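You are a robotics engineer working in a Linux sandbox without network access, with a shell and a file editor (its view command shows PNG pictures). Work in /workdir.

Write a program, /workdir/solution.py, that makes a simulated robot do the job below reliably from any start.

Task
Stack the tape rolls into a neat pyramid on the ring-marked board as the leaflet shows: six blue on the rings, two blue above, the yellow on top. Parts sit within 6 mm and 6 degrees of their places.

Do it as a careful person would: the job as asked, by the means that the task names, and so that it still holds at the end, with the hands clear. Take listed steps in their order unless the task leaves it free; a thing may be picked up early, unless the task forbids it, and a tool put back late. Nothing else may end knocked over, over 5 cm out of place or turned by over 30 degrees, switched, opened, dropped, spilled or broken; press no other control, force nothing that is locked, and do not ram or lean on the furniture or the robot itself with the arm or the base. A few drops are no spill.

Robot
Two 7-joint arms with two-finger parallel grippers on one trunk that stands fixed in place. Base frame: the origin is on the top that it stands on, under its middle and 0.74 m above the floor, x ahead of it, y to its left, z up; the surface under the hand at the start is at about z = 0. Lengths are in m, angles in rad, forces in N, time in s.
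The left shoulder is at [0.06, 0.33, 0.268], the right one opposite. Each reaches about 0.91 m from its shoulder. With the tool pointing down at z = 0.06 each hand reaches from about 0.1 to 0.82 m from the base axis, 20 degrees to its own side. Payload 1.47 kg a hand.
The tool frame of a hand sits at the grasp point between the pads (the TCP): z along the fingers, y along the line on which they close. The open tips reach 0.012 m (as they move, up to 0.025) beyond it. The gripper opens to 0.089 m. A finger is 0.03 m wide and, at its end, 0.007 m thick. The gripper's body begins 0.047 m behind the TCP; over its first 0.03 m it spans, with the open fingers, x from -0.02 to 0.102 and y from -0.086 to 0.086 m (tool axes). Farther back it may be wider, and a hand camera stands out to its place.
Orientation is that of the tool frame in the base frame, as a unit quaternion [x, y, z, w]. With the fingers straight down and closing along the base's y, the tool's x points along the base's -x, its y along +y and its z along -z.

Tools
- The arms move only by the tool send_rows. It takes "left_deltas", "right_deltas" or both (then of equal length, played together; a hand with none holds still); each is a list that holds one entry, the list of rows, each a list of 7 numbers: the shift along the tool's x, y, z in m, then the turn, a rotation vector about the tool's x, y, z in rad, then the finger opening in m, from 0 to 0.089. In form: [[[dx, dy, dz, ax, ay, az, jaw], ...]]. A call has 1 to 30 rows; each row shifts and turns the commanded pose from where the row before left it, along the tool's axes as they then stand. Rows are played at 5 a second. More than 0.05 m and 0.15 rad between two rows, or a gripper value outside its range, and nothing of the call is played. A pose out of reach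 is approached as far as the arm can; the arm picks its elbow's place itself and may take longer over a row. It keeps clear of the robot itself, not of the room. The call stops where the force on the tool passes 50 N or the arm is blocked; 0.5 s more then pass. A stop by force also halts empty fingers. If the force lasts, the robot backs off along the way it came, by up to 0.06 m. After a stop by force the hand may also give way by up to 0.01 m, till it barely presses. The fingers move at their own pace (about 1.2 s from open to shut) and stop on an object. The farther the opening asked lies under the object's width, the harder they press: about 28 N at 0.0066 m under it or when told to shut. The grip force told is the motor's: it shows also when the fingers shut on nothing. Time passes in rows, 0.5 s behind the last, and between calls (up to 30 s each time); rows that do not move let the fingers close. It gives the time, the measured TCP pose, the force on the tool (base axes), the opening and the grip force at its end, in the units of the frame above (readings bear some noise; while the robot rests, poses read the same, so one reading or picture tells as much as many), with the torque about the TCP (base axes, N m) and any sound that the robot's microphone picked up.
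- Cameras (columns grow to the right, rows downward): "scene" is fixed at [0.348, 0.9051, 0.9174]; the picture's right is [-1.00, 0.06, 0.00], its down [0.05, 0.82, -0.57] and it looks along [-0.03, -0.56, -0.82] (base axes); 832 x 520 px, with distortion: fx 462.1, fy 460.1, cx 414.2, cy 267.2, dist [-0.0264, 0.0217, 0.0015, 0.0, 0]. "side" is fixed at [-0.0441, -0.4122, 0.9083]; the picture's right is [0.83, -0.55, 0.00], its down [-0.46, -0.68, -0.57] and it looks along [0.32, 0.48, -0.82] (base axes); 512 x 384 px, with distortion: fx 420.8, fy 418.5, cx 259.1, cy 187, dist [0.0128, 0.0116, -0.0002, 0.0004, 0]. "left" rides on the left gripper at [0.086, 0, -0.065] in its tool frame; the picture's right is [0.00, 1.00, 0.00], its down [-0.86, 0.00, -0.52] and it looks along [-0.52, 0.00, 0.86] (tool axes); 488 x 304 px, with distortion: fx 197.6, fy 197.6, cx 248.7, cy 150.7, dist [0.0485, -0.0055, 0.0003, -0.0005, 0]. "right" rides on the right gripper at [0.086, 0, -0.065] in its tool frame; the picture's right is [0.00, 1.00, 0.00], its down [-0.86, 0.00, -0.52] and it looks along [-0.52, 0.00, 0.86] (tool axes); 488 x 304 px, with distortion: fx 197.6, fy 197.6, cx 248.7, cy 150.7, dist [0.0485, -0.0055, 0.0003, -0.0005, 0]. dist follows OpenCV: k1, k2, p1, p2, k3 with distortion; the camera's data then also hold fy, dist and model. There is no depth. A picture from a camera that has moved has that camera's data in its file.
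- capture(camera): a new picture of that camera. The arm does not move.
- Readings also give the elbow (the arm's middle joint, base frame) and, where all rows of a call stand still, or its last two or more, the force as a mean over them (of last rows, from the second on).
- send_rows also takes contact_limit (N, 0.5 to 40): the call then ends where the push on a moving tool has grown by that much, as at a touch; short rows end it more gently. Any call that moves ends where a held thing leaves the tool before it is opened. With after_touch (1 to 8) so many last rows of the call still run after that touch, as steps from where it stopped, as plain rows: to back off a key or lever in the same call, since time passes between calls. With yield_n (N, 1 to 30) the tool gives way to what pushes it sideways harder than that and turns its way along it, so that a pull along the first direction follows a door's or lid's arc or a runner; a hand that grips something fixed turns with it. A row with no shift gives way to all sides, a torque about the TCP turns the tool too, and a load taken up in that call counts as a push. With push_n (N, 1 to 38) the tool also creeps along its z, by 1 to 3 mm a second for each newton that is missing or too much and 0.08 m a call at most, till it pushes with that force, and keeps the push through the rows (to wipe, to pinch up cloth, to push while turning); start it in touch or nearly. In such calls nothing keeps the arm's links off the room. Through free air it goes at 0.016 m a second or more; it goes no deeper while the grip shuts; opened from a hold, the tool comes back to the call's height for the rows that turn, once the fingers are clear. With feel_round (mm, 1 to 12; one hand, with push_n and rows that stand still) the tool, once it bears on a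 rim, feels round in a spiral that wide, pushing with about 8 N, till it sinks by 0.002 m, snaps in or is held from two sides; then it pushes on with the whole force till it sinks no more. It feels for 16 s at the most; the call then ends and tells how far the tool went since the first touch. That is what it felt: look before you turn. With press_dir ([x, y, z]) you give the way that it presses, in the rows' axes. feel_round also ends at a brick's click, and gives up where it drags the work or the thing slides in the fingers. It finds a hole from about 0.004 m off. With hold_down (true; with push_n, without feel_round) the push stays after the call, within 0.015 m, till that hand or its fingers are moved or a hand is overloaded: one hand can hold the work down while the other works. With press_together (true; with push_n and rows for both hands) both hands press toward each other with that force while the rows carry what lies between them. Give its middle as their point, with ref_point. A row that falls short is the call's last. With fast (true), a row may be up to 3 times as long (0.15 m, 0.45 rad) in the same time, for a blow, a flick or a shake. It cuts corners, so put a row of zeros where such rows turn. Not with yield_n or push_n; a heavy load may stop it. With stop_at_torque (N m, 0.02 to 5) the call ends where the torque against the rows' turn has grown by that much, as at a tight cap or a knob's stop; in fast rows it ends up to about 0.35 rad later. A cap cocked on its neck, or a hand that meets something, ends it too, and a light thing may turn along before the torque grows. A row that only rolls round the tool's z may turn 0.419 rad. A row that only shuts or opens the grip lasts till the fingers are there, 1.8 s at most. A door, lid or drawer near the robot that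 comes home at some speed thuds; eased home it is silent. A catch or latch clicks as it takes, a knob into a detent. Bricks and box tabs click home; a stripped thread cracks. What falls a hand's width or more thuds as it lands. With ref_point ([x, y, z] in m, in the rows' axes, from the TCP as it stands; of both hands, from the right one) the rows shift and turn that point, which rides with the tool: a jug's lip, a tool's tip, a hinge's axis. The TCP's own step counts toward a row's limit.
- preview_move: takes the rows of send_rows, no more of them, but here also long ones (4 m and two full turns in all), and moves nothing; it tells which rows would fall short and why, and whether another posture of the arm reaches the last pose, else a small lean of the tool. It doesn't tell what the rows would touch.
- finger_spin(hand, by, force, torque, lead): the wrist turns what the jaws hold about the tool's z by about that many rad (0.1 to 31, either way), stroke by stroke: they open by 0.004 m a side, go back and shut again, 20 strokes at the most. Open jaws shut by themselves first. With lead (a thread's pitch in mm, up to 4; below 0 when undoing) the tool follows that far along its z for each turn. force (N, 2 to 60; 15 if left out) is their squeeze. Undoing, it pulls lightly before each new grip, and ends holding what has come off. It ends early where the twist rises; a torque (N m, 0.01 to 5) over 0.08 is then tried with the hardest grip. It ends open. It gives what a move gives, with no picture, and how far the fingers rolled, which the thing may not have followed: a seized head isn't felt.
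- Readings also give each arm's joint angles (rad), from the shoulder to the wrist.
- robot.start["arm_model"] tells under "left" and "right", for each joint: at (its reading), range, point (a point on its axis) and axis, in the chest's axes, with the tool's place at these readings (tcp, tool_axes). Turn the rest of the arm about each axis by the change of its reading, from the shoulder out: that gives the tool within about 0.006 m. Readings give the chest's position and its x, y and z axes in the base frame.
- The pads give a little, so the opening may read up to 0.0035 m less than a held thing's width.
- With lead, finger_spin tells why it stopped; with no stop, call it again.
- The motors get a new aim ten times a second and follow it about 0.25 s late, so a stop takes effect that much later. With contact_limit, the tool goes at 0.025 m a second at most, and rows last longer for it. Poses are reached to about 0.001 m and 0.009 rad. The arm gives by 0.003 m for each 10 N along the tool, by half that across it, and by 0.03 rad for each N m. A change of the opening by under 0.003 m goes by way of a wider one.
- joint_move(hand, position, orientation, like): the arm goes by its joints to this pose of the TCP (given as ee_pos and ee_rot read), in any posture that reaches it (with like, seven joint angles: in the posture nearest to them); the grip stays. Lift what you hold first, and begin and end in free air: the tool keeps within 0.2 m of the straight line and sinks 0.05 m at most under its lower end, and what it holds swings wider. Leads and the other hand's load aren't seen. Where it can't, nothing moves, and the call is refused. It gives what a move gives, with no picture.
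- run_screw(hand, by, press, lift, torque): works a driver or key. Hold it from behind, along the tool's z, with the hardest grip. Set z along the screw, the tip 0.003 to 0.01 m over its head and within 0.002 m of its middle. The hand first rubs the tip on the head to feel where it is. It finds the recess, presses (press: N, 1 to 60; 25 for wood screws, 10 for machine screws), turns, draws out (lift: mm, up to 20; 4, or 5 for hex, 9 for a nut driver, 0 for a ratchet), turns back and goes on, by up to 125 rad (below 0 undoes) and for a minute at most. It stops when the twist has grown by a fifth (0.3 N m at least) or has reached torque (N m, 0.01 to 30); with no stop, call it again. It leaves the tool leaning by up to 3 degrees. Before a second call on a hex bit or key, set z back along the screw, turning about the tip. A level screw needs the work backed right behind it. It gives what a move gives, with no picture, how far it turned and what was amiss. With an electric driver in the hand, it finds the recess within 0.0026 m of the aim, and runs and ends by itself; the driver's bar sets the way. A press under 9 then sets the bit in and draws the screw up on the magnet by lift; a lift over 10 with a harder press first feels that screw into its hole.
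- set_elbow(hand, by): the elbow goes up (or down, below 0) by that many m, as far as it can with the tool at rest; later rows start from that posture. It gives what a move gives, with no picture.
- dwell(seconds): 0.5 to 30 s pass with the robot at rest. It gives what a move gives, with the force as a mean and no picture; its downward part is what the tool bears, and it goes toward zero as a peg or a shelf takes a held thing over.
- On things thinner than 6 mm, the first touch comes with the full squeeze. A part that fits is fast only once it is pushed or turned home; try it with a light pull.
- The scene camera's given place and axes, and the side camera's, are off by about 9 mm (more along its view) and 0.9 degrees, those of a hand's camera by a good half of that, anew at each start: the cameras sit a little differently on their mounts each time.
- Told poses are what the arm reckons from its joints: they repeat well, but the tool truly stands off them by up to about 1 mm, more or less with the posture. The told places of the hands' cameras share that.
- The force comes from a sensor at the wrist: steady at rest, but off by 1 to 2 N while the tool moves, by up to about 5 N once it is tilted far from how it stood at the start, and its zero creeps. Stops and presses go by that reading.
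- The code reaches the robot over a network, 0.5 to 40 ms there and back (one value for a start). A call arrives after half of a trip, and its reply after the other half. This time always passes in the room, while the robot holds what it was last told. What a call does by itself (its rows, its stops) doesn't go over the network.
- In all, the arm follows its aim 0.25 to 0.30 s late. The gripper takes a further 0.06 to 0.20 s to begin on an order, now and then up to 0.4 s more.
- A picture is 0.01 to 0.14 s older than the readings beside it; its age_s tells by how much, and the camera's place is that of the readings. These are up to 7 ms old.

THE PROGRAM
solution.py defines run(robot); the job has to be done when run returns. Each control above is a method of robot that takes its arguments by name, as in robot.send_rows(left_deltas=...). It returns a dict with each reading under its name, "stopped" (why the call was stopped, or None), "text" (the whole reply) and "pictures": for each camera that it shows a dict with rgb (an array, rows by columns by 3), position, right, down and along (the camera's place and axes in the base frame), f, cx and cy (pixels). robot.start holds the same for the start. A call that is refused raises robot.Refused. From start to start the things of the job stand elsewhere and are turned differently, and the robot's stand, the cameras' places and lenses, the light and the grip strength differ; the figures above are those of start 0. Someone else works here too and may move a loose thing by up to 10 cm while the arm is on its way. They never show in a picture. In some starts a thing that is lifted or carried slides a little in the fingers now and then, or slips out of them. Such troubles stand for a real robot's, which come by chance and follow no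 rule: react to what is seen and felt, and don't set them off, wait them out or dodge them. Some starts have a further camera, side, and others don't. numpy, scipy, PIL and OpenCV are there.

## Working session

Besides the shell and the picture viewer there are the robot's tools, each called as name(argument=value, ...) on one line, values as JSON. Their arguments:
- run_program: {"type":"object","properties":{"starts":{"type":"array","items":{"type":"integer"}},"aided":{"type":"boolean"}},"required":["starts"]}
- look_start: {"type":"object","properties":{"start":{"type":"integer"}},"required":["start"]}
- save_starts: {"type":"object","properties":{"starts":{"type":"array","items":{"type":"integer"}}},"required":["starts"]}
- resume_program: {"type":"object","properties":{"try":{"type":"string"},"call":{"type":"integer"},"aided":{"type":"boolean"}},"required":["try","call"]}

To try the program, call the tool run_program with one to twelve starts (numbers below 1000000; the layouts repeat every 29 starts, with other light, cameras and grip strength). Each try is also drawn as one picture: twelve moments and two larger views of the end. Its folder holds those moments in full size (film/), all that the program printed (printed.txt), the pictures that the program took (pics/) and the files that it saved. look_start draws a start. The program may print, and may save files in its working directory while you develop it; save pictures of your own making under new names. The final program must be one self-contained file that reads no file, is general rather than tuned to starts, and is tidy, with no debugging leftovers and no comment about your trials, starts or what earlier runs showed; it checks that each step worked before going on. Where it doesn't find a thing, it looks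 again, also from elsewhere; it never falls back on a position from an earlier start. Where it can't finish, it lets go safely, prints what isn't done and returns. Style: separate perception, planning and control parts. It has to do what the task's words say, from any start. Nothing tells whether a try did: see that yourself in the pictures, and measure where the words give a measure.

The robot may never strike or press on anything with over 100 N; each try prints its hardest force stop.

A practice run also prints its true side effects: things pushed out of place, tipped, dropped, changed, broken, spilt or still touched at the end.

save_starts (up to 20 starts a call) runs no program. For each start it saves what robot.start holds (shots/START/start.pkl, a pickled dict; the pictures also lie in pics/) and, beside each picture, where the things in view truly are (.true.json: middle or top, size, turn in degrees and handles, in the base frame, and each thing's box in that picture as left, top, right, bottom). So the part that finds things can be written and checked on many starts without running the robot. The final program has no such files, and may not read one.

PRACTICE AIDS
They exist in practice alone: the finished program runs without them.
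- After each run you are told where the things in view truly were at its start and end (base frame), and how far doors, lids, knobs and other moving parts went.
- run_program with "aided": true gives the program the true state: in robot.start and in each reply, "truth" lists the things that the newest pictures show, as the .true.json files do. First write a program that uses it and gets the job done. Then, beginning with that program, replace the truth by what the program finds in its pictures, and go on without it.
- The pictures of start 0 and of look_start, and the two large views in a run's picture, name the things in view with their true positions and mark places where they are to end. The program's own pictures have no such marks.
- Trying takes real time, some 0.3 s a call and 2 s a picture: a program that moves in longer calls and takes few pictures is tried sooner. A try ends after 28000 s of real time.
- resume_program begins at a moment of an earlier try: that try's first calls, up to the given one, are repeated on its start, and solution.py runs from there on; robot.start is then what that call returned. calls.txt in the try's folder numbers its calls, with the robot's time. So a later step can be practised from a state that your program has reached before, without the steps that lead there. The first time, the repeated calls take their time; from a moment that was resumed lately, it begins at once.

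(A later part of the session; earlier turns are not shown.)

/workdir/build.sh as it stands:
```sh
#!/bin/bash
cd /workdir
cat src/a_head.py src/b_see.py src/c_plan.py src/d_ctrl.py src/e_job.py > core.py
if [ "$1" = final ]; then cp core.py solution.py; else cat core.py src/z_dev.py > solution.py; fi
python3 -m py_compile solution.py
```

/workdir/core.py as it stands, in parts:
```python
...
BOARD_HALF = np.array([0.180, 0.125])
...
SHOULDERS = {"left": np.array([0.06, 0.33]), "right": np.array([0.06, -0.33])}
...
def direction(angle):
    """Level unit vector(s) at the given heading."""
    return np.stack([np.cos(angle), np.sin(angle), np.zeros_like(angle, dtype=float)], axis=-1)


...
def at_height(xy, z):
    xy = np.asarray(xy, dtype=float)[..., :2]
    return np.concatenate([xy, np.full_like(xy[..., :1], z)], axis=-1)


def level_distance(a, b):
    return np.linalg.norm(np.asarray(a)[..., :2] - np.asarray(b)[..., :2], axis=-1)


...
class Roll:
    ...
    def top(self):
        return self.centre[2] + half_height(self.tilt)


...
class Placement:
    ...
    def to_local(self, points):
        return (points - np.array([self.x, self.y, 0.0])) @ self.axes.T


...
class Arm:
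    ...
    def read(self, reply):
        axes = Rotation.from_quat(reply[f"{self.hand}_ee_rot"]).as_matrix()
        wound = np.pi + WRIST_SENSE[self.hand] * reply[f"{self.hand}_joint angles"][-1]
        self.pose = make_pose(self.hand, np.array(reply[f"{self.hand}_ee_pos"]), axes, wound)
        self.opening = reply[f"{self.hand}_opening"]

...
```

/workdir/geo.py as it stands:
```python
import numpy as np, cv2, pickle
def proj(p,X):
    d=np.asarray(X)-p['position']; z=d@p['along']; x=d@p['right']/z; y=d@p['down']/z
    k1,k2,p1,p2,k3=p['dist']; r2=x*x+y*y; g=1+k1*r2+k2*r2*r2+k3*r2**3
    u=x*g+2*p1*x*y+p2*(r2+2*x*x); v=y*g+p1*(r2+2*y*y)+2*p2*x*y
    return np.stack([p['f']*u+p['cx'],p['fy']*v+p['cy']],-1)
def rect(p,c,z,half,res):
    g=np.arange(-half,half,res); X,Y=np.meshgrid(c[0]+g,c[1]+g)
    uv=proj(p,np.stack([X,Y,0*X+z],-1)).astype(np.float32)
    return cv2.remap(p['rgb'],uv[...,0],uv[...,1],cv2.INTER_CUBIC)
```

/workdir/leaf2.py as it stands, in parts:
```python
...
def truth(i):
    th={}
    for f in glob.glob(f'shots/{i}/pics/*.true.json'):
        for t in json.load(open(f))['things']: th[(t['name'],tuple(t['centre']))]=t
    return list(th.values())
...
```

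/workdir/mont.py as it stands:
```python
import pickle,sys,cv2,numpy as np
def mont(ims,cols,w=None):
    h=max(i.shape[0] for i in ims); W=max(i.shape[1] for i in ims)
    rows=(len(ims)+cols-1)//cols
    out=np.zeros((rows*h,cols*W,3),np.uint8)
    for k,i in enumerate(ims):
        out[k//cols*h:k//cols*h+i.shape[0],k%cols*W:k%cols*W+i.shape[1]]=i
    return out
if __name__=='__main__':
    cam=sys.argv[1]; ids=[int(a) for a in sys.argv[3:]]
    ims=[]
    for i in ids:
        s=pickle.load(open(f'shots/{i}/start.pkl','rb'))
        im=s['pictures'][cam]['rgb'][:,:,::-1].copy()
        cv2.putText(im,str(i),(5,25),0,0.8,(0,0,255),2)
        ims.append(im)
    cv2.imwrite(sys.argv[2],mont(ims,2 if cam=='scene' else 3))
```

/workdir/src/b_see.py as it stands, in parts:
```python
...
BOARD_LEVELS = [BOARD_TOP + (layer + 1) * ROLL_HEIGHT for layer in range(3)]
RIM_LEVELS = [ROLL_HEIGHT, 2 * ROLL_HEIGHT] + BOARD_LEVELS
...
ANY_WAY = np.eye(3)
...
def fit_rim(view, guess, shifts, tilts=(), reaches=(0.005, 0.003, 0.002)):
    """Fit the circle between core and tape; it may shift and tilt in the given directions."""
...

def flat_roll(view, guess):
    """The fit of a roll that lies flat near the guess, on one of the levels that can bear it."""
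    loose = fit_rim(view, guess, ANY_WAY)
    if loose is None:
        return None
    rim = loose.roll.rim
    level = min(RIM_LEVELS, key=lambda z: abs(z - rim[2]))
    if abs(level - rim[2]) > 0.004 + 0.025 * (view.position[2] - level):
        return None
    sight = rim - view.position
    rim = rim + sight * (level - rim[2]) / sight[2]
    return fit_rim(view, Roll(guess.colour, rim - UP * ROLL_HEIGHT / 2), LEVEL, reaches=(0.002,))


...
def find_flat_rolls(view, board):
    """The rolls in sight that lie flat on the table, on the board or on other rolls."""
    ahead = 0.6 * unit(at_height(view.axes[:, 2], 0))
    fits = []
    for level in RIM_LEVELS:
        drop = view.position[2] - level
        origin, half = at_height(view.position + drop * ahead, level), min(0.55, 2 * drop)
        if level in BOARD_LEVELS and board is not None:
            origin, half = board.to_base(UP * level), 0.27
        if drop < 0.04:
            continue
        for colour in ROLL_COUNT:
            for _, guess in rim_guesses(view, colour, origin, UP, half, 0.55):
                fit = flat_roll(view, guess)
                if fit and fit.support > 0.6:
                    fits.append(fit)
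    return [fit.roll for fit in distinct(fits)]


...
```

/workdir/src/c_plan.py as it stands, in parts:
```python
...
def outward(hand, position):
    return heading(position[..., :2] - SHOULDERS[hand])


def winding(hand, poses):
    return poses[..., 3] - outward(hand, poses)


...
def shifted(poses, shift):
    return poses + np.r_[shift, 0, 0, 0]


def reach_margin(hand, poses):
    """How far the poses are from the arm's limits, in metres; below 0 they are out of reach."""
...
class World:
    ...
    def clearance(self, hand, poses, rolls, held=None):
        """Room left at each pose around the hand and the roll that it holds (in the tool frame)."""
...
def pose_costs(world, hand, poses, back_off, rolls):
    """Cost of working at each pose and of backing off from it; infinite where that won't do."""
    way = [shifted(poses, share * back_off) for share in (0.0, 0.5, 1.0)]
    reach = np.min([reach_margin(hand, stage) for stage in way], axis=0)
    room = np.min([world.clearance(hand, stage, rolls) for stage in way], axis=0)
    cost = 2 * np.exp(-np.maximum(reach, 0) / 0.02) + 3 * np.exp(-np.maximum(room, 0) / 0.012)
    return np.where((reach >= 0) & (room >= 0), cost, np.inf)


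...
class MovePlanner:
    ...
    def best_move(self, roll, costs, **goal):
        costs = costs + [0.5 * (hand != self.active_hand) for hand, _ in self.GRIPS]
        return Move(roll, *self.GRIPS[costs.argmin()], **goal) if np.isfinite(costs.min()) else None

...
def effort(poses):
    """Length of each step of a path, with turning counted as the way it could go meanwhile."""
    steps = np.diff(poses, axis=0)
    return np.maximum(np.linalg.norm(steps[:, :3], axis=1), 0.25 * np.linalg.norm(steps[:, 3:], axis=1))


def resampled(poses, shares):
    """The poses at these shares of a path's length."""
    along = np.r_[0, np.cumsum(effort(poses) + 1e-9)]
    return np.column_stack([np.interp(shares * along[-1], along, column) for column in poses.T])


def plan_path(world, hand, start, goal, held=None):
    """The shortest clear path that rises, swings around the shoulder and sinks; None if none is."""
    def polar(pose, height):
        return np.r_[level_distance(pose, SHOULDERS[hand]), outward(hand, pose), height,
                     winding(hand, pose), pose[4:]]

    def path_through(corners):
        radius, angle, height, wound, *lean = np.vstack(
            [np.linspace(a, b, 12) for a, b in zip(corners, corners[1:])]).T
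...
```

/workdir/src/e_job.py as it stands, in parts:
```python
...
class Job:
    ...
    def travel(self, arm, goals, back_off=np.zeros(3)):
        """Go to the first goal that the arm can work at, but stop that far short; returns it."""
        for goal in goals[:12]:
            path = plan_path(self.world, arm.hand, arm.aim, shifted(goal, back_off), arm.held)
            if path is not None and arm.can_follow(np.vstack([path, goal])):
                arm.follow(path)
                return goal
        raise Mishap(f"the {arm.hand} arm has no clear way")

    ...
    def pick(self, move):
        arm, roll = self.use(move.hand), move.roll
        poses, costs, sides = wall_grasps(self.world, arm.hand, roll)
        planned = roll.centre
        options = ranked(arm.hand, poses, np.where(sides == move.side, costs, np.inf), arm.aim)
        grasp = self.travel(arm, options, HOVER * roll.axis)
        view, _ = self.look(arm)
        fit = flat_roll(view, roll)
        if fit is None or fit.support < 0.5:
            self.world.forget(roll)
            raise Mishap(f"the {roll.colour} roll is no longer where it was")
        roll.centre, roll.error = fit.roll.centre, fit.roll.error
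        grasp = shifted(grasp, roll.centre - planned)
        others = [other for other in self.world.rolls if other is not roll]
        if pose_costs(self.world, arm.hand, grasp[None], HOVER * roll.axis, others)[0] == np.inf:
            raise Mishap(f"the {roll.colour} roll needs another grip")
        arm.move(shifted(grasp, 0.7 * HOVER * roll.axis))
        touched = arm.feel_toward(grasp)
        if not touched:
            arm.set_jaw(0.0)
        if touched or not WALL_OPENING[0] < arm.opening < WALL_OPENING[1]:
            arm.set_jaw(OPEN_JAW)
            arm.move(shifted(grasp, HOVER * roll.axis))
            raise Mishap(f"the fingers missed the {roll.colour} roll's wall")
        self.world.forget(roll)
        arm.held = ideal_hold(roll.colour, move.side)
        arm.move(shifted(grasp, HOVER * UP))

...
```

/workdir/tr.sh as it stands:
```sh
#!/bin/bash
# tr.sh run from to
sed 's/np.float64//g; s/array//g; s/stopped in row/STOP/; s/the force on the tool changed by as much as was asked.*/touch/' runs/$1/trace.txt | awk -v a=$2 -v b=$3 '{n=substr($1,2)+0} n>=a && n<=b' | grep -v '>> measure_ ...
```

```bash
cd /workdir && ./tr.sh 008_start15 116 132 260; grep world runs/008_start15/trace.txt | tail -1 | sed 's/np.float64//g; s/array//g' | cut -c1-900; cat leaf2.py | head -30; cat ev.py
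```

```text
[116 177.0] capture left 32
[116 177.0] PRINT Set down: blue roll, back row, at +0.102 m along the board, 0.9 mm off.
[116 177.0] >> carry_out Move(roll=Roll(colour='blue', centre=([ 0.2188, -0.3528,  0.025 ]), axis=([0., 0., 1.]), error=(0.0008150983764389363)), hand='left', side=-1, slot=Slot(step=1, colour='blue', along=(-0.102), across=(-0.051), layer=0), spot=None)
[118 180.9] left 14 [0.2541, -0.3311, 0.1181] 0.0403 [-0.3, 0.4, 0.1]   
[119 180.9] capture left 33
[120 182.7] left 5 [0.2541, -0.332, 0.0934] 0.0403 [-0.2, 0.0, 0.0]   
[121 185.7] left 6 [0.2539, -0.3314, 0.0334] 0.0403 [0.1, 0.3, 0.2]   
[122 187.4] left 2 [0.2537, -0.3325, 0.0335] 0.0128 [-0.3, 0.3, 0.3]   
[123 189.6] left 8 [0.2539, -0.332, 0.1186] 0.0128 [0.0, 0.2, -1.2]   
[123 189.6] PRINT Trying again: the left arm has no clear way.
[125 192.2] left 6 [0.2529, -0.3018, 0.104] 0.0128 [0.0, 0.0, -1.1]   
[126 192.2] capture left 34
[126 192.2] held [0.     0.0413 0.008 ] [-0. -0. -1.]
[127 194.0] left 5 [0.2526, -0.302, 0.104] 0.0128 [0.0, 0.1, -1.5]   
[128 197.7] left 8 [0.2529, -0.3028, 0.0334] 0.0128 [-0.1, 0.3, 0.2]  STOP 8 (left hand): touch
[129 197.7] capture left 35
[129 197.7] held [0.     0.0413 0.009 ] [-0. -0. -1.]
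[130 199.1] left 2 [0.2527, -0.3019, 0.0333] 0.0304 [-0.1, 0.2, -0.1]   
[131 201.0] left 7 [0.2516, -0.3018, 0.1185] 0.0304 [0.1, 0.2, 0.0]   
[132 201.0] capture left 36
[132 201.0] >> carry_out Move(roll=Roll(colour='blue', centre=([ 0.1655, -0.5075,  0.025 ]), axis=([0., 0., 1.]), error=(0.0016384171561107607)), hand='right', side=1, slot=Slot(step=1, colour='blue', along=(-0.102), across=(-0.051), layer=0), spot=None)
[132 201.0] PRINT Trying again: the left arm has no clear way.
[132 201.0] >> carry_out Move(roll=Roll(colour='blue', centre=([ 0.1655, -0.5075,  0.025 ]), axis=([0., 0., 1.]), error=(0.0016384171561107607)), hand='right', side=-1, slot=Slot(step=1, colour='blue', along=(-0.102), across=(-0.051), layer=0), spot=None)
[132 201.0] PRINT Trying again: the left arm has no clear way.
[132 201.0] >> carry_out Move(roll=Roll(colour='blue', centre=([ 0.1655, -0.5075,  0.025 ]), axis=([0., 0., 1.]), error=(0.0016384171561107607)), hand='right', side=1, slot=Slot(step=1, colour='blue', along=(-0.102), across=(-0.051), layer=0), spot=None)
[132 201.0] PRINT Trying again: the left arm has no clear way.
[132 201.0] >> carry_out Move(roll=Roll(colour='blue', centre=([ 0.1655, -0.5075,  0.025 ]), axis=([0., 0., 1.]), error=(0.0016384171561107607)), hand='right', side=-1, slot=Slot(step=1, colour='blue', along=(-0.102), across=(-0.051), layer=0), spot=None)
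[132 201.0] PRINT Trying again: the left arm has no clear way.
[132 201.0] >> carry_out Move(roll=Roll(colour='blue', centre=([ 0.1655, -0.5075,  0.025 ]), axis=([0., 0., 1.]), error=(0.0016384171561107607)), hand='right', side=1, slot=Slot(step=1, colour='blue', along=(-0.102), across=(-0.051), layer=0), spot=None)
[132 201.0] PRINT Trying again: the left arm has no clear way.
[132 201.0] >> carry_out Move(roll=Roll(colour='blue', centre=([ 0.1655, -0.5075,  0.025 ]), axis=([0., 0., 1.]), error=(0.0016384171561107607)), hand='right', side=-1, slot=Slot(step=1, colour='blue', along=(-0.102), across=(-0.051), layer=0), spot=None)
[132 201.0] PRINT Trying again: the left arm has no clear way.
[132 201.0] >> carry_out Move(roll=Roll(colour='blue', centre=([ 0.1655, -0.5075,  0.025 ]), axis=([0., 0., 1.]), error=(0.0016384171561107607)), hand='right', side=1, slot=Slot(step=1, colour='blue', along=(-0.102), across=(-0.051), layer=0), spot=None)
[132 201.0] PRINT Trying again: the left arm has no clear way.
[132 201.0] >> carry_out Move(roll=Roll(colour='blue', centre=([ 0.1655, -0.5075,  0.025 ]), axis=([0., 0., 1.]), error=(0.0016384171561107607)), hand='right', side=-1, slot=Slot(step=1, colour='blue', along=(-0.102), across=(-0.051), layer=0), spot=None)
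[132 201.0] PRINT Trying again: the left arm has no clear way.
[132 201.0] >> carry_out Move(roll=Roll(colour='blue', centre=([ 0.1655, -0.5075,  0.025 ]), axis=([0., 0., 1.]), error=(0.0016384171561107607)), hand='right', side=1, slot=Slot(step=1, colour='blue', along=(-0.102), across=(-0.051), layer=0), spot=None)
[132 201.0] PRINT Trying again: the left arm has no clear way.
[132 201.0] >> carry_out Move(roll=Roll(colour='blue', centre=([ 0.1655, -0.5075,  0.025 ]), axis=([0., 0., 1.]), error=(0.0016384171561107607)), hand='right', side=-1, slot=Slot(step=1, colour='blue', along=(-0.102), across=(-0.051), layer=0), spot=None)
[132 201.0] PRINT Trying again: the left arm has no clear way.
[132 201.0] >> carry_out Move(roll=Roll(colour='blue', centre=([ 0.1655, -0.5075,  0.025 ]), axis=([0., 0., 1.]), error=(0.0016384171561107607)), hand='right', side=1, slot=Slot(step=1, colour='blue', along=(-0.102), across=(-0.051), layer=0), spot=None)
[132 201.0] PRINT Trying again: the left arm has no clear way.
[132 201.0] >> carry_out Move(roll=Roll(colour='blue', centre=([ 0.1655, -0.5075,  0.025 ]), axis=([0., 0., 1.]), error=(0.0016384171561107607)), hand='right', side=-1, slot=Slot(step=1, colour='blue', along=(-0.102), across=(-0.051), layer=0), spot=None)
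[132 201.0] PRINT Trying again: the left arm has no clear way.
[132 201.0] >> carry_out Move(roll=Roll(colour='blue', centre=([ 0.1655, -0.5075,  0.025 ]), axis=([0., 0., 1.]), error=(0.0016384171561107607)), hand='right', side=1, slot=Slot(step=1, colour='blue', along=(-0.102), across=(-0.051), layer=0), spot=None)
[132 201.0] PRINT Trying again: the left arm has no clear way.
[132 201.0] >> carry_out Move(roll=Roll(colour='blue', centre=([ 0.1655, -0.5075,  0.025 ]), axis=([0., 0., 1.]), error=(0.0016384171561107607)), hand='right', side=-1, slot=Slot(step=1, colour='blue', along=(-0.102), across=(-0.051), layer=0), spot=None)
[132 201.0] PRINT Trying again: the left arm has no clear way.
[132 201.0] >> carry_out Move(roll=Roll(colour='blue', centre=([ 0.1655, -0.5075,  0.025 ]), axis=([0., 0., 1.]), error=(0.0016384171561107607)), hand='right', side=1, slot=Slot(step=1, colour='blue', along=(-0.102), across=(-0.051), layer=0), spot=None)
[132 201.0] PRINT Trying again: the left arm has no clear way.
[132 201.0] >> carry_out Move(roll=Roll(colour='blue', centre=([ 0.1655, -0.5075,  0.025 ]), axis=([0., 0., 1.]), error=(0.0016384171561107607)), hand='right', side=-1, slot=Slot(step=1, colour='blue', along=(-0.102), across=(-0.051), layer=0), spot=None)
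[132 201.0] PRINT Trying again: the left arm has no clear way.
[132 201.0] >> carry_out Move(roll=Roll(colour='blue', centre=([ 0.1655, -0.5075,  0.025 ]), axis=([0., 0., 1.]), error=(0.0016384171561107607)), hand='right', side=1, slot=Slot(step=1, colour='blue', along=(-0.102), across=(-0.051), layer=0), spot=None)
[132 201.0] PRINT Trying again: the left arm has no clear way.
[132 201.0] >> carry_out Move(roll=Roll(colour='blue', centre=([ 0.1655, -0.5075,  0.025 ]), axis=([0., 0., 1.]), error=(0.0016384171561107607)), hand='right', side=-1, slot=Slot(step=1, colour='blue', along=(-0.102), across=(-0.051), layer=0), spot=None)
[132 201.0] PRINT Trying again: the left arm has no clear way.
[132 201.0] >> carry_out Move(roll=Roll(colour='blue', centre=([ 0.1655, -0.5075,  0.025 ]), axis=([0., 0., 1.]), error=(0.0016384171561107607)), hand='right', side=1, slot=Slot(step=1, colour='blue', along=(-0.102), across=(-0.051), layer=0), spot=None)
[132 201.0] PRINT Trying again: the left arm has no clear way.
[132 201.0] >> carry_out Move(roll=Roll(colour='blue', centre=([ 0.1655, -0.5075,  0.025 ]), axis=([0., 0., 1.]), error=(0.0016384171561107607)), hand='right', side=-1, slot=Slot(step=1, colour='blue', along=(-0.102), across=(-0.051), layer=0), spot=None)
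[132 201.0] PRINT Trying again: the left arm has no clear way.
[132 201.0] >> carry_out Move(roll=Roll(colour='blue', centre=([ 0.1655, -0.5075,  0.025 ]), axis=([0., 0., 1.]), error=(0.0016384171561107607)), hand='right', side=1, slot=Slot(step=1, colour='blue', along=(-0.102), across=(-0.051), layer=0), spot=None)
[132 201.0] PRINT Trying again: the left arm has no clear way.
[132 201.0] >> carry_out Move(roll=Roll(colour='blue', centre=([ 0.1655, -0.5075,  0.025 ]), axis=([0., 0., 1.]), error=(0.0016384171561107607)), hand='right', side=-1, slot=Slot(step=1, colour='blue', along=(-0.102), across=(-0.051), layer=0), spot=None)
[132 201.0] PRINT Trying again: the left arm has no clear way.
[132 201.0] >> carry_out Move(roll=Roll(colour='blue', centre=([ 0.1655, -0.5075,  0.025 ]), axis=([0., 0., 1.]), error=(0.0016384171561107607)), hand='right', side=1, slot=Slot(step=1, colour='blue', along=(-0.102), across=(-0.051), layer=0), spot=None)
[132 201.0] PRINT Trying again: the left arm has no clear way.
[132 201.0] >> carry_out Move(roll=Roll(colour='blue', centre=([ 0.1655, -0.5075,  0.025 ]), axis=([0., 0., 1.]), error=(0.0016384171561107607)), hand='right', side=-1, slot=Slot(step=1, colour='blue', along=(-0.102), across=(-0.051), layer=0), spot=None)
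[132 201.0] PRINT Trying again: the left arm has no clear way.
[132 201.0] >> carry_out Move(roll=Roll(colour='blue', centre=([ 0.1655, -0.5075,  0.025 ]), axis=([0., 0., 1.]), error=(0.0016384171561107607)), hand='right', side=1, slot=Slot(step=1, colour='blue', along=(-0.102), across=(-0.051), layer=0), spot=None)
[132 201.0] PRINT Trying again: the left arm has no clear way.
[132 201.0] >> carry_out Move(roll=Roll(colour='blue', centre=([ 0.1655, -0.5075,  0.025 ]), axis=([0., 0., 1.]), error=(0.0016384171561107607)), hand='right', side=-1, slot=Slot(step=1, colour='blue', along=(-0.102), across=(-0.051), layer=0), spot=None)
[132 201.0] PRINT Trying again: the left arm has no clear way.
[132 201.0] >> carry_out Move(roll=Roll(colour='blue', centre=([ 0.1655, -0.5075,  0.025 ]), axis=([0., 0., 1.]), error=(0.0016384171561107607)), hand='right', side=1, slot=Slot(step=1, colour='blue', along=(-0.102), across=(-0.051), layer=0), spot=None)
[132 201.0] PRINT Trying again: the left arm has no clear way.
[132 201.0] >> carry_out Move(roll=Roll(colour='blue', centre=([ 0.1655, -0.5075,  0.025 ]), axis=([0., 0., 1.]), error=(0.0016384171561107607)), hand='right', side=-1, slot=Slot(step=1, colour='blue', along=(-0.102), across=(-0.051), layer=0), spot=None)
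[132 201.0] PRINT Trying again: the left arm has no clear way.
[132 201.0] >> carry_out Move(roll=Roll(colour='blue', centre=([ 0.1655, -0.5075,  0.025 ]), axis=([0., 0., 1.]), error=(0.0016384171561107607)), hand='right', side=1, slot=Slot(step=1, colour='blue', along=(-0.102), across=(-0.051), layer=0), spot=None)
[132 201.0] PRINT Trying again: the left arm has no clear way.
[132 201.0] >> carry_out Move(roll=Roll(colour='blue', centre=([ 0.1655, -0.5075,  0.025 ]), axis=([0., 0., 1.]), error=(0.0016384171561107607)), hand='right', side=-1, slot=Slot(step=1, colour='blue', along=(-0.102), across=(-0.051), layer=0), spot=None)
[132 201.0] PRINT Trying again: the left arm has no clear way.
[132 201.0] >> carry_out Move(roll=Roll(colour='blue', centre=([ 0.1655, -0.5075,  0.025 ]), axis=([0., 0., 1.]), error=(0.0016384171561107607)), hand='right', side=1, slot=Slot(step=1, colour='blue', along=(-0.102), across=(-0.051), layer=0), spot=None)
[132 201.0] PRINT Trying again: the left arm has no clear way.
[132 201.0] >> carry_out Move(roll=Roll(colour='blue', centre=([ 0.1655, -0.5075,  0.025 ]), axis=([0., 0., 1.]), error=(0.0016384171561107607)), hand='right', side=-1, slot=Slot(step=1, colour='blue', along=(-0.102), across=(-0.051), layer=0), spot=None)
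[132 201.0] PRINT Trying again: the left arm has no clear way.
[132 201.0] >> carry_out Move(roll=Roll(colour='blue', centre=([ 0.1655, -0.5075,  0.025 ]), axis=([0., 0., 1.]), error=(0.0016384171561107607)), hand='right', side=1, slot=Slot(step=1, colour='blue', along=(-0.102), across=(-0.051), layer=0), spot=None)
[132 201.0] PRINT Trying again: the left arm has no clear way.
[132 201.0] >> carry_out Move(roll=Roll(colour='blue', centre=([ 0.1655, -0.5075,  0.025 ]), axis=([0., 0., 1.]), error=(0.0016384171561107607)), hand='right', side=-1, slot=Slot(step=1, colour='blue', along=(-0.102), across=(-0.051), layer=0), spot=None)
[132 201.0] PRINT Trying again: the left arm has no clear way.
[132 201.0] >> carry_out Move(roll=Roll(colour='blue', centre=([ 0.1655, -0.5075,  0.025 ]), axis=([0., 0., 1.]), error=(0.0016384171561107607)), hand='right', side=1, slot=Slot(step=1, colour='blue', along=(-0.102), across=(-0.051), layer=0), spot=None)
[132 201.0] PRINT Trying again: the left arm has no clear way.
[132 201.0] >> carry_out Move(roll=Roll(colour='blue', centre=([ 0.1655, -0.5075,  0.025 ]), axis=([0., 0., 1.]), error=(0.0016384171561107607)), hand='right', side=-1, slot=Slot(step=1, colour='blue', along=(-0.102), across=(-0.051), layer=0), spot=None)
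[132 201.0] PRINT Trying again: the left arm has no clear way.
[132 201.0] >> carry_out Move(roll=Roll(colour='blue', centre=([ 0.1655, -0.5075,  0.025 ]), axis=([0., 0., 1.]), error=(0.0016384171561107607)), hand='right', side=1, slot=Slot(step=1, colour='blue', along=(-0.102), across=(-0.051), layer=0), spot=None)
[132 201.0] PRINT Trying again: the left arm has no clear way.
[132 201.0] >> carry_out Move(roll=Roll(colour='blue', centre=([ 0.1655, -0.5075,  0.025 ]), axis=([0., 0., 1.]), error=(0.0016384171561107607)), hand='right', side=-1, slot=Slot(step=1, colour='blue', along=(-0.102), across=(-0.051), layer=0), spot=None)
[132 201.0] PRINT Trying again: the left arm has no clear way.
[132 201.0] >> carry_out Move(roll=Roll(colour='blue', centre=([ 0.1655, -0.5075,  0.025 ]), axis=([0., 0., 1.]), error=(0.0016384171561107607)), hand='right', side=1, slot=Slot(step=1, colour='blue', along=(-0.102), across=(-0.051), layer=0), spot=None)
[132 201.0] PRINT Trying again: the left arm has no clear way.
[132 201.0] >> carry_out Move(roll=Roll(colour='blue', centre=([ 0.1655, -0.5075,  0.025 ]), axis=([0., 0., 1.]), error=(0.0016384171561107607)), hand='right', side=-1, slot=Slot(step=1, colour='blue', along=(-0.102), across=(-0.051), layer=0), spot=None)
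[132 201.0] PRINT Trying again: the left arm has no clear way.
[132 201.0] >> carry_out Move(roll=Roll(colour='blue', centre=([ 0.1655, -0.5075,  0.025 ]), axis=([0., 0., 1.]), error=(0.0016384171561107607)), hand='right', side=1, slot=Slot(step=1, colour='blue', along=(-0.102), across=(-0.051), layer=0), spot=None)
[132 201.0] PRINT Trying again: the left arm has no clear way.
[132 201.0] PRINT Stopping: too many tries.
[132 201.0] PRINT Not done: blue roll, front row, at -0.102 m along the board.
[132 201.0] PRINT Not done: blue roll, front row, at +0.000 m along the board.
[132 201.0] PRINT Not done: blue roll, front row, at +0.102 m along the board.
[132 201.0] PRINT Not done: blue roll, second layer, at -0.051 m along the board.
[132 201.0] PRINT Not done: blue roll, second layer, at +0.051 m along the board.
[132 201.0] PRINT Not done: yellow roll, top, at +0.000 m along the board.
[132 201.0] PRINT The left arm stays where it is: the left arm has no clear way.
[132 201.0] cpu 32.14637976
[66 90.4] world Placement(x=(0.278477238438353), y=(-0.10683334651996239), yaw=(-0.23840411978308795)) Placement(x=(0.5200000000000005), y=(-0.040000000000000396), yaw=(0.0)) {'right': ([ 0.0039,  0.0032,  0.0065, -0.0021, -0.0028,  0.0119]), 'left': ([-0.0031, -0.0018,  0.0101,  0.003 ,  0.0024,  0.0112])} [('b', ([0.4245, 0.1389, 0.025 ])), ('b', ([ 0.4051, -0.3454,  0.043 ])), ('b', ([0.1513, 0.1471, 0.025 ])), ('b', ([ 0.2188, -0.3528,  0.025 ])), ('b', ([0.457 , 0.3122, 0.025 ])), ('b', ([0.3091, 0.3439, 0.025 ])), ('b', ([ 0.6325, -0.3647,  0.025 ])), ('b', ([ 0.1655, -0.5075,  0.025 ])), ('y', ([ 0.3162, -0.4911,  0.043 ]))]
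from geo import *
import json,glob
from mont import mont
def truth(i):
    th={}
    for f in glob.glob(f'shots/{i}/pics/*.true.json'):
        for t in json.load(open(f))['things']: th[(t['name'],tuple(t['centre']))]=t
    return list(th.values())
def line(im,p,A,B,col):
    uv=proj(p,np.linspace(A,B,40))
    cv2.polylines(im,[np.int32(uv*16)],False,col,1,cv2.LINE_AA,4)
if __name__=='__main__':
  ims=[]
  for i in (1,9,15,24,2,18):
    p=pickle.load(open(f'shots/{i}/start.pkl','rb'))['pictures']['scene']
    t=[t for t in truth(i) if t['name']=='leaflet'][0]
    a=np.radians(t['yaw']); u=np.array([np.cos(a),np.sin(a),0]); n=np.array([-u[1],u[0],0]); c=np.array([*t['centre'][:2],0]); Z=np.array([0,0,1.])
    im=p['rgb'].copy()
    for s in (-.21,.21):
        line(im,p,c+s*u-.0965*n,c+s*u+.0965*n,(255,0,0))
        line(im,p,c+s*u-.0965*n,c+s*u+.0965*n+.265*Z,(255,0,0))
        line(im,p,c+s*u-.0965*n,c+s*u+.05*n+.265*Z,(0,255,0))
    for x in (.7,.75,.8): line(im,p,[x,-.6,0],[x,.8,0],(0,255,255))
    for q in ((.06,.33),(.06,-.33),(0,0)):
        A=np.linspace(0,6.28,30); cv2.polylines(im,[np.int32(proj(p,np.c_[q[0]+.065*np.cos(A),q[1]+.065*np.sin(A),0*A]))],True,(255,0,255))
    ims.append(im)
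  cv2.imwrite('view/a.png',mont(ims,2)[:,:,::-1])
import pickle,numpy as np,sys
from core import *
np.set_printoptions(precision=1,suppress=True,linewidth=220)
def load(run):
    D=pickle.load(open(f'runs/{run}/log.pkl','rb'))
    cams={k:Camera(p) for k,p in D['start'].items()}
    for k in D['mounts']: cams[k].mount=D['mounts'][k]
    return D,cams
def true_rolls(t): return np.array([x['centre'] for x in t if x['name']=='tape roll']).reshape(-1,3)
if __name__=='__main__':
  for run in sys.argv[1:]:
    D,cams=load(run); L=D['calls']
    print(run,{k:np.round(v*1e3,1) for k,v in D['mounts'].items() if k in HANDS})
    for i,col,c,a,pose in D['held']:
        n,cam,p,t=L[i]; R=tool_axes(pose); w=pose[:3]+R@c; T=true_rolls(t)
        j=np.linalg.norm(T-w,axis=1).argmin()
        print(' ',i,cam,col[0],'held',c*1e3,'axis',a[0].round(3),'true held',((T[j]-pose[:3])@R)*1e3,'err',((w-T[j])@R)*1e3)
```

```bash
cd /workdir && python3 - <<'EOF'
import re
s=open('src/c_plan.py').read()
i=s.index('def plan_path(')
s=s[:i]+'''class PathPlanner:
    """Finds a clear path between two poses.

    Its corners are polar poses around the shoulder: radius, angle, height, winding and lean.
    """
    SCALE = np.array([1.0, 0.45, 1.0, 0.12, 0.25, 0.25])

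    def __init__(self, world, hand, start, goal, held=None):
        self.world, self.hand, self.held = world, hand, held
        ends = np.array([start, goal])
        self.start, self.goal = np.c_[level_distance(ends, SHOULDERS[hand]), outward(hand, ends),
                                      ends[:, 2], winding(hand, ends), ends[:, 4:]]
        self.least_room = min(0.012, world.clearance(hand, ends, world.rolls, held).min() - 0.003)
        self.least_reach = min(0.005, reach_margin(hand, ends).min() - 0.002)

    def poses(self, polar):
        radius, angle, height, wound, *lean = polar.T
        position = at_height(SHOULDERS[self.hand], 0) + radius[:, None] * direction(angle)
        return np.column_stack([position[:, :2], height, angle + wound, *lean])

    def path(self, corners):
        return self.poses(np.vstack([np.linspace(a, b, 12) for a, b in zip(corners, corners[1:])]))

    def free(self, poses):
        return ((reach_margin(self.hand, poses) >= self.least_reach)
                & (self.world.clearance(self.hand, poses, self.world.rolls, self.held)
                   >= self.least_room))

    def clear(self, corners):
        path = self.path(corners)
        return self.free(resampled(path, np.linspace(0, 1, int(effort(path).sum() / 0.012) + 3))).all()

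    def arches(self):
        """Corners of the paths that rise, swing around the shoulder and sink, the shortest first."""
        ends, arches = (self.start, self.goal), []
        highest = max(self.start[2], self.goal[2])
        for rise, via in itertools.product((None, 0, 0.025, 0.05, 0.1, 0.16),
                                           (None, 0.23, 0.28, 0.34, 0.41, 0.5, 0.6)):
            tops = [end if rise is None else np.r_[end[:2], highest + rise, end[3:]] for end in ends]
            middle = [] if via is None else [np.r_[via, top[1:4], 0, 0] for top in tops]
            arches.append([self.start, tops[0], *middle, tops[1], self.goal])
        return sorted(arches, key=lambda corners: effort(self.path(corners)).sum())

    def extend(self, tree, target):
        """Grow the tree's nearest branch toward the target; the branch, and whether it got there."""
        branch = min(tree, key=lambda branch: np.linalg.norm((branch[-1] - target) * self.SCALE))
        count = int(effort(self.path([branch[-1], target])).sum() / 0.012) + 2
        line = np.linspace(branch[-1], target, count + 1)[1:]
        free = self.free(self.poses(line))
        steps = count if free.all() else free.argmin()
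        if steps:
            branch = branch + [line[steps - 1]]
            tree.append(branch)
        return branch, free.all()

    def detour(self):
        """Corners of a path on which trees grown from both ends meet; None if they don't."""
        low, high = np.sort([self.start, self.goal], axis=0)
        low = np.r_[0.2, low[1] - 0.3, low[2], low[3] - 1, low[4:]]
        high = np.r_[0.7, high[1] + 0.3, high[2] + 0.18, high[3] + 1, high[4:]]
        trees = [[[self.start]], [[self.goal]]]
        for count, target in enumerate(np.random.default_rng(0).uniform(low, high, (300, 6))):
            first, _ = self.extend(trees[count % 2], target)
            second, met = self.extend(trees[1 - count % 2], first[-1])
            if met:
                corners = first + second[-2::-1]
                return self.shortened(corners[::-1] if count % 2 else corners)
        return None

    def shortened(self, corners):
        far = next((far for far in range(len(corners) - 1, 1, -1)
                    if self.clear([corners[0], corners[far]])), 1)
        return corners if len(corners) < 3 else corners[:1] + self.shortened(corners[far:])

    def plan(self, thorough):
        """The path's poses; None if no clear one is found."""
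        corners = next(filter(self.clear, self.arches()), None)
        if corners is None and thorough:
            corners = self.detour()
        return None if corners is None else self.path(corners)
'''
open('src/c_plan.py','w').write(s)
s=open('src/e_job.py').read()
s=s.replace('''        for goal in goals[:12]:
            path = plan_path(self.world, arm.hand, arm.aim, shifted(goal, back_off), arm.held)
            if path is not None''','''        for thorough, goal in itertools.product((False, True), goals[:8]):
            path = PathPlanner(self.world, arm.hand, arm.aim, shifted(goal, back_off),
                               arm.held).plan(thorough)
            if path is not None''')
open('src/e_job.py','w').write(s)
EOF
./build.sh && python3 -c "
from leaf2 import truth
for t in truth(15): print(t)
"; cat runs/008_start15/calls.txt | head -5; ls runs/008_start15
```

```text
{'name': 'ring-marked board', 'centre': [0.278, -0.108, 0.009], 'size': [0.36, 0.25, 0.018], 'yaw': 166.0, 'tilt': 0, 'foot_top_z': [0.0, 0.018], 'box': [110, -6, 313, 103]}
{'name': 'tape roll', 'centre': [0.15, 0.147, 0.025], 'size': [0.096, 0.096, 0.05], 'yaw': -47.0, 'tilt': 0, 'foot_top_z': [0.0, 0.05]}
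{'name': 'tape roll', 'centre': [0.218, -0.353, 0.025], 'size': [0.096, 0.096, 0.05], 'yaw': -67.0, 'tilt': 0, 'foot_top_z': [0.0, 0.05]}
{'name': 'tape roll', 'centre': [0.307, 0.344, 0.025], 'size': [0.096, 0.096, 0.05], 'yaw': 105.0, 'tilt': 0, 'foot_top_z': [0.0, 0.05]}
{'name': 'tape roll', 'centre': [0.164, -0.508, 0.025], 'size': [0.096, 0.096, 0.05], 'yaw': -120.0, 'tilt': 0, 'foot_top_z': [0.0, 0.05]}
{'name': 'tape roll', 'centre': [0.424, 0.139, 0.025], 'size': [0.096, 0.096, 0.05], 'yaw': -122.0, 'tilt': 0, 'foot_top_z': [0.0, 0.05], 'box': [355, 22, 454, 102]}
{'name': 'tape roll', 'centre': [0.404, -0.361, 0.025], 'size': [0.096, 0.096, 0.05], 'yaw': 143.0, 'tilt': 0, 'foot_top_z': [0.0, 0.05], 'box': [-6, 3, 95, 90]}
{'name': 'tape roll', 'centre': [0.456, 0.312, 0.025], 'size': [0.096, 0.096, 0.05], 'yaw': 65.0, 'tilt': 0, 'foot_top_z': [0.0, 0.05], 'box': [457, 49, 501, 119]}
{'name': 'tape roll', 'centre': [0.632, -0.367, 0.025], 'size': [0.096, 0.096, 0.05], 'yaw': -177.0, 'tilt': 0, 'foot_top_z': [0.0, 0.05], 'box': [67, 152, 137, 206]}
{'name': 'tape roll', 'centre': [0.308, -0.519, 0.025], 'size': [0.096, 0.096, 0.05], 'yaw': -95.0, 'tilt': 0, 'foot_top_z': [0.0, 0.05]}
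{'name': 'leaflet', 'centre': [0.623, -0.037, 0.133], 'size': [0.42, 0.193, 0.265], 'yaw': -92.0, 'tilt': 0, 'foot_top_z': [0.0, 0.265], 'box': [130, 122, 465, 310]}
1 3.8 s preview_move
2 6.3 s send_rows
3 6.3 s preview_move
4 9.3 s send_rows
5 9.3 s capture
calls.txt
film
film.png
log.pkl
pics
printed.txt
solution.py
trace.txt
```

```bash
cd /workdir && python3 - <<'EOF'
s=open('src/b_see.py').read()
s=s.replace('''def flat_roll(view, guess):
    """The fit of a roll that lies flat near the guess, on one of the levels that can bear it."""
    loose = fit_rim(view, guess, ANY_WAY)
    if loose is None:
        return None
    rim = loose.roll.rim
    level = min(RIM_LEVELS, key=lambda z: abs(z - rim[2]))
''','''def flat_roll(view, guess, board):
    """The fit of a roll that lies flat near the guess, on one of the levels that can bear it."""
    loose = fit_rim(view, guess, ANY_WAY)
    if loose is None:
        return None
    rim = loose.roll.rim
    on_board = (np.abs(board.to_local(rim)[:2]) < BOARD_HALF).all()
    level = min(RIM_LEVELS, key=lambda z: abs(z - rim[2]) + 0.012 * ((z in BOARD_LEVELS) != on_board))
''')
s=s.replace("if level in BOARD_LEVELS and board is not None:","if level in BOARD_LEVELS:")
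s=s.replace("fit = flat_roll(view, guess)\n","fit = flat_roll(view, guess, board)\n")
open('src/b_see.py','w').write(s)
s=open('src/e_job.py').read()
s=s.replace("fit = flat_roll(view, roll)","fit = flat_roll(view, roll, self.world.board)")
open('src/e_job.py','w').write(s)
s=open('src/c_plan.py').read()
s=s.replace("""    cost = 2 * np.exp(-np.maximum(reach, 0) / 0.02) + 3 * np.exp(-np.maximum(room, 0) / 0.012)
""","""    cost = (2 * np.exp(-np.maximum(reach, 0) / 0.02) + 3 * np.exp(-np.maximum(room, 0) / 0.012)
            + 4 * np.maximum(level_distance(poses, SHOULDERS[hand]) - 0.52, 0))
""")
s=s.replace("0.5 * (hand != self.active_hand)","0.25 * (hand != self.active_hand)")
open('src/c_plan.py','w').write(s)
EOF
./build.sh; cat > res.py <<'EOF'
import sys,re,glob
for run in sys.argv[1:]:
    L=open(f'{run}/printed.txt').read().split('\n')
    print(run,[re.sub(r'.*, ([0-9.]+) mm off.',r'\1',l) if 'Set down' in l else l[:110] for l in L if l][:22])
EOF
```

```text
(no output)
```

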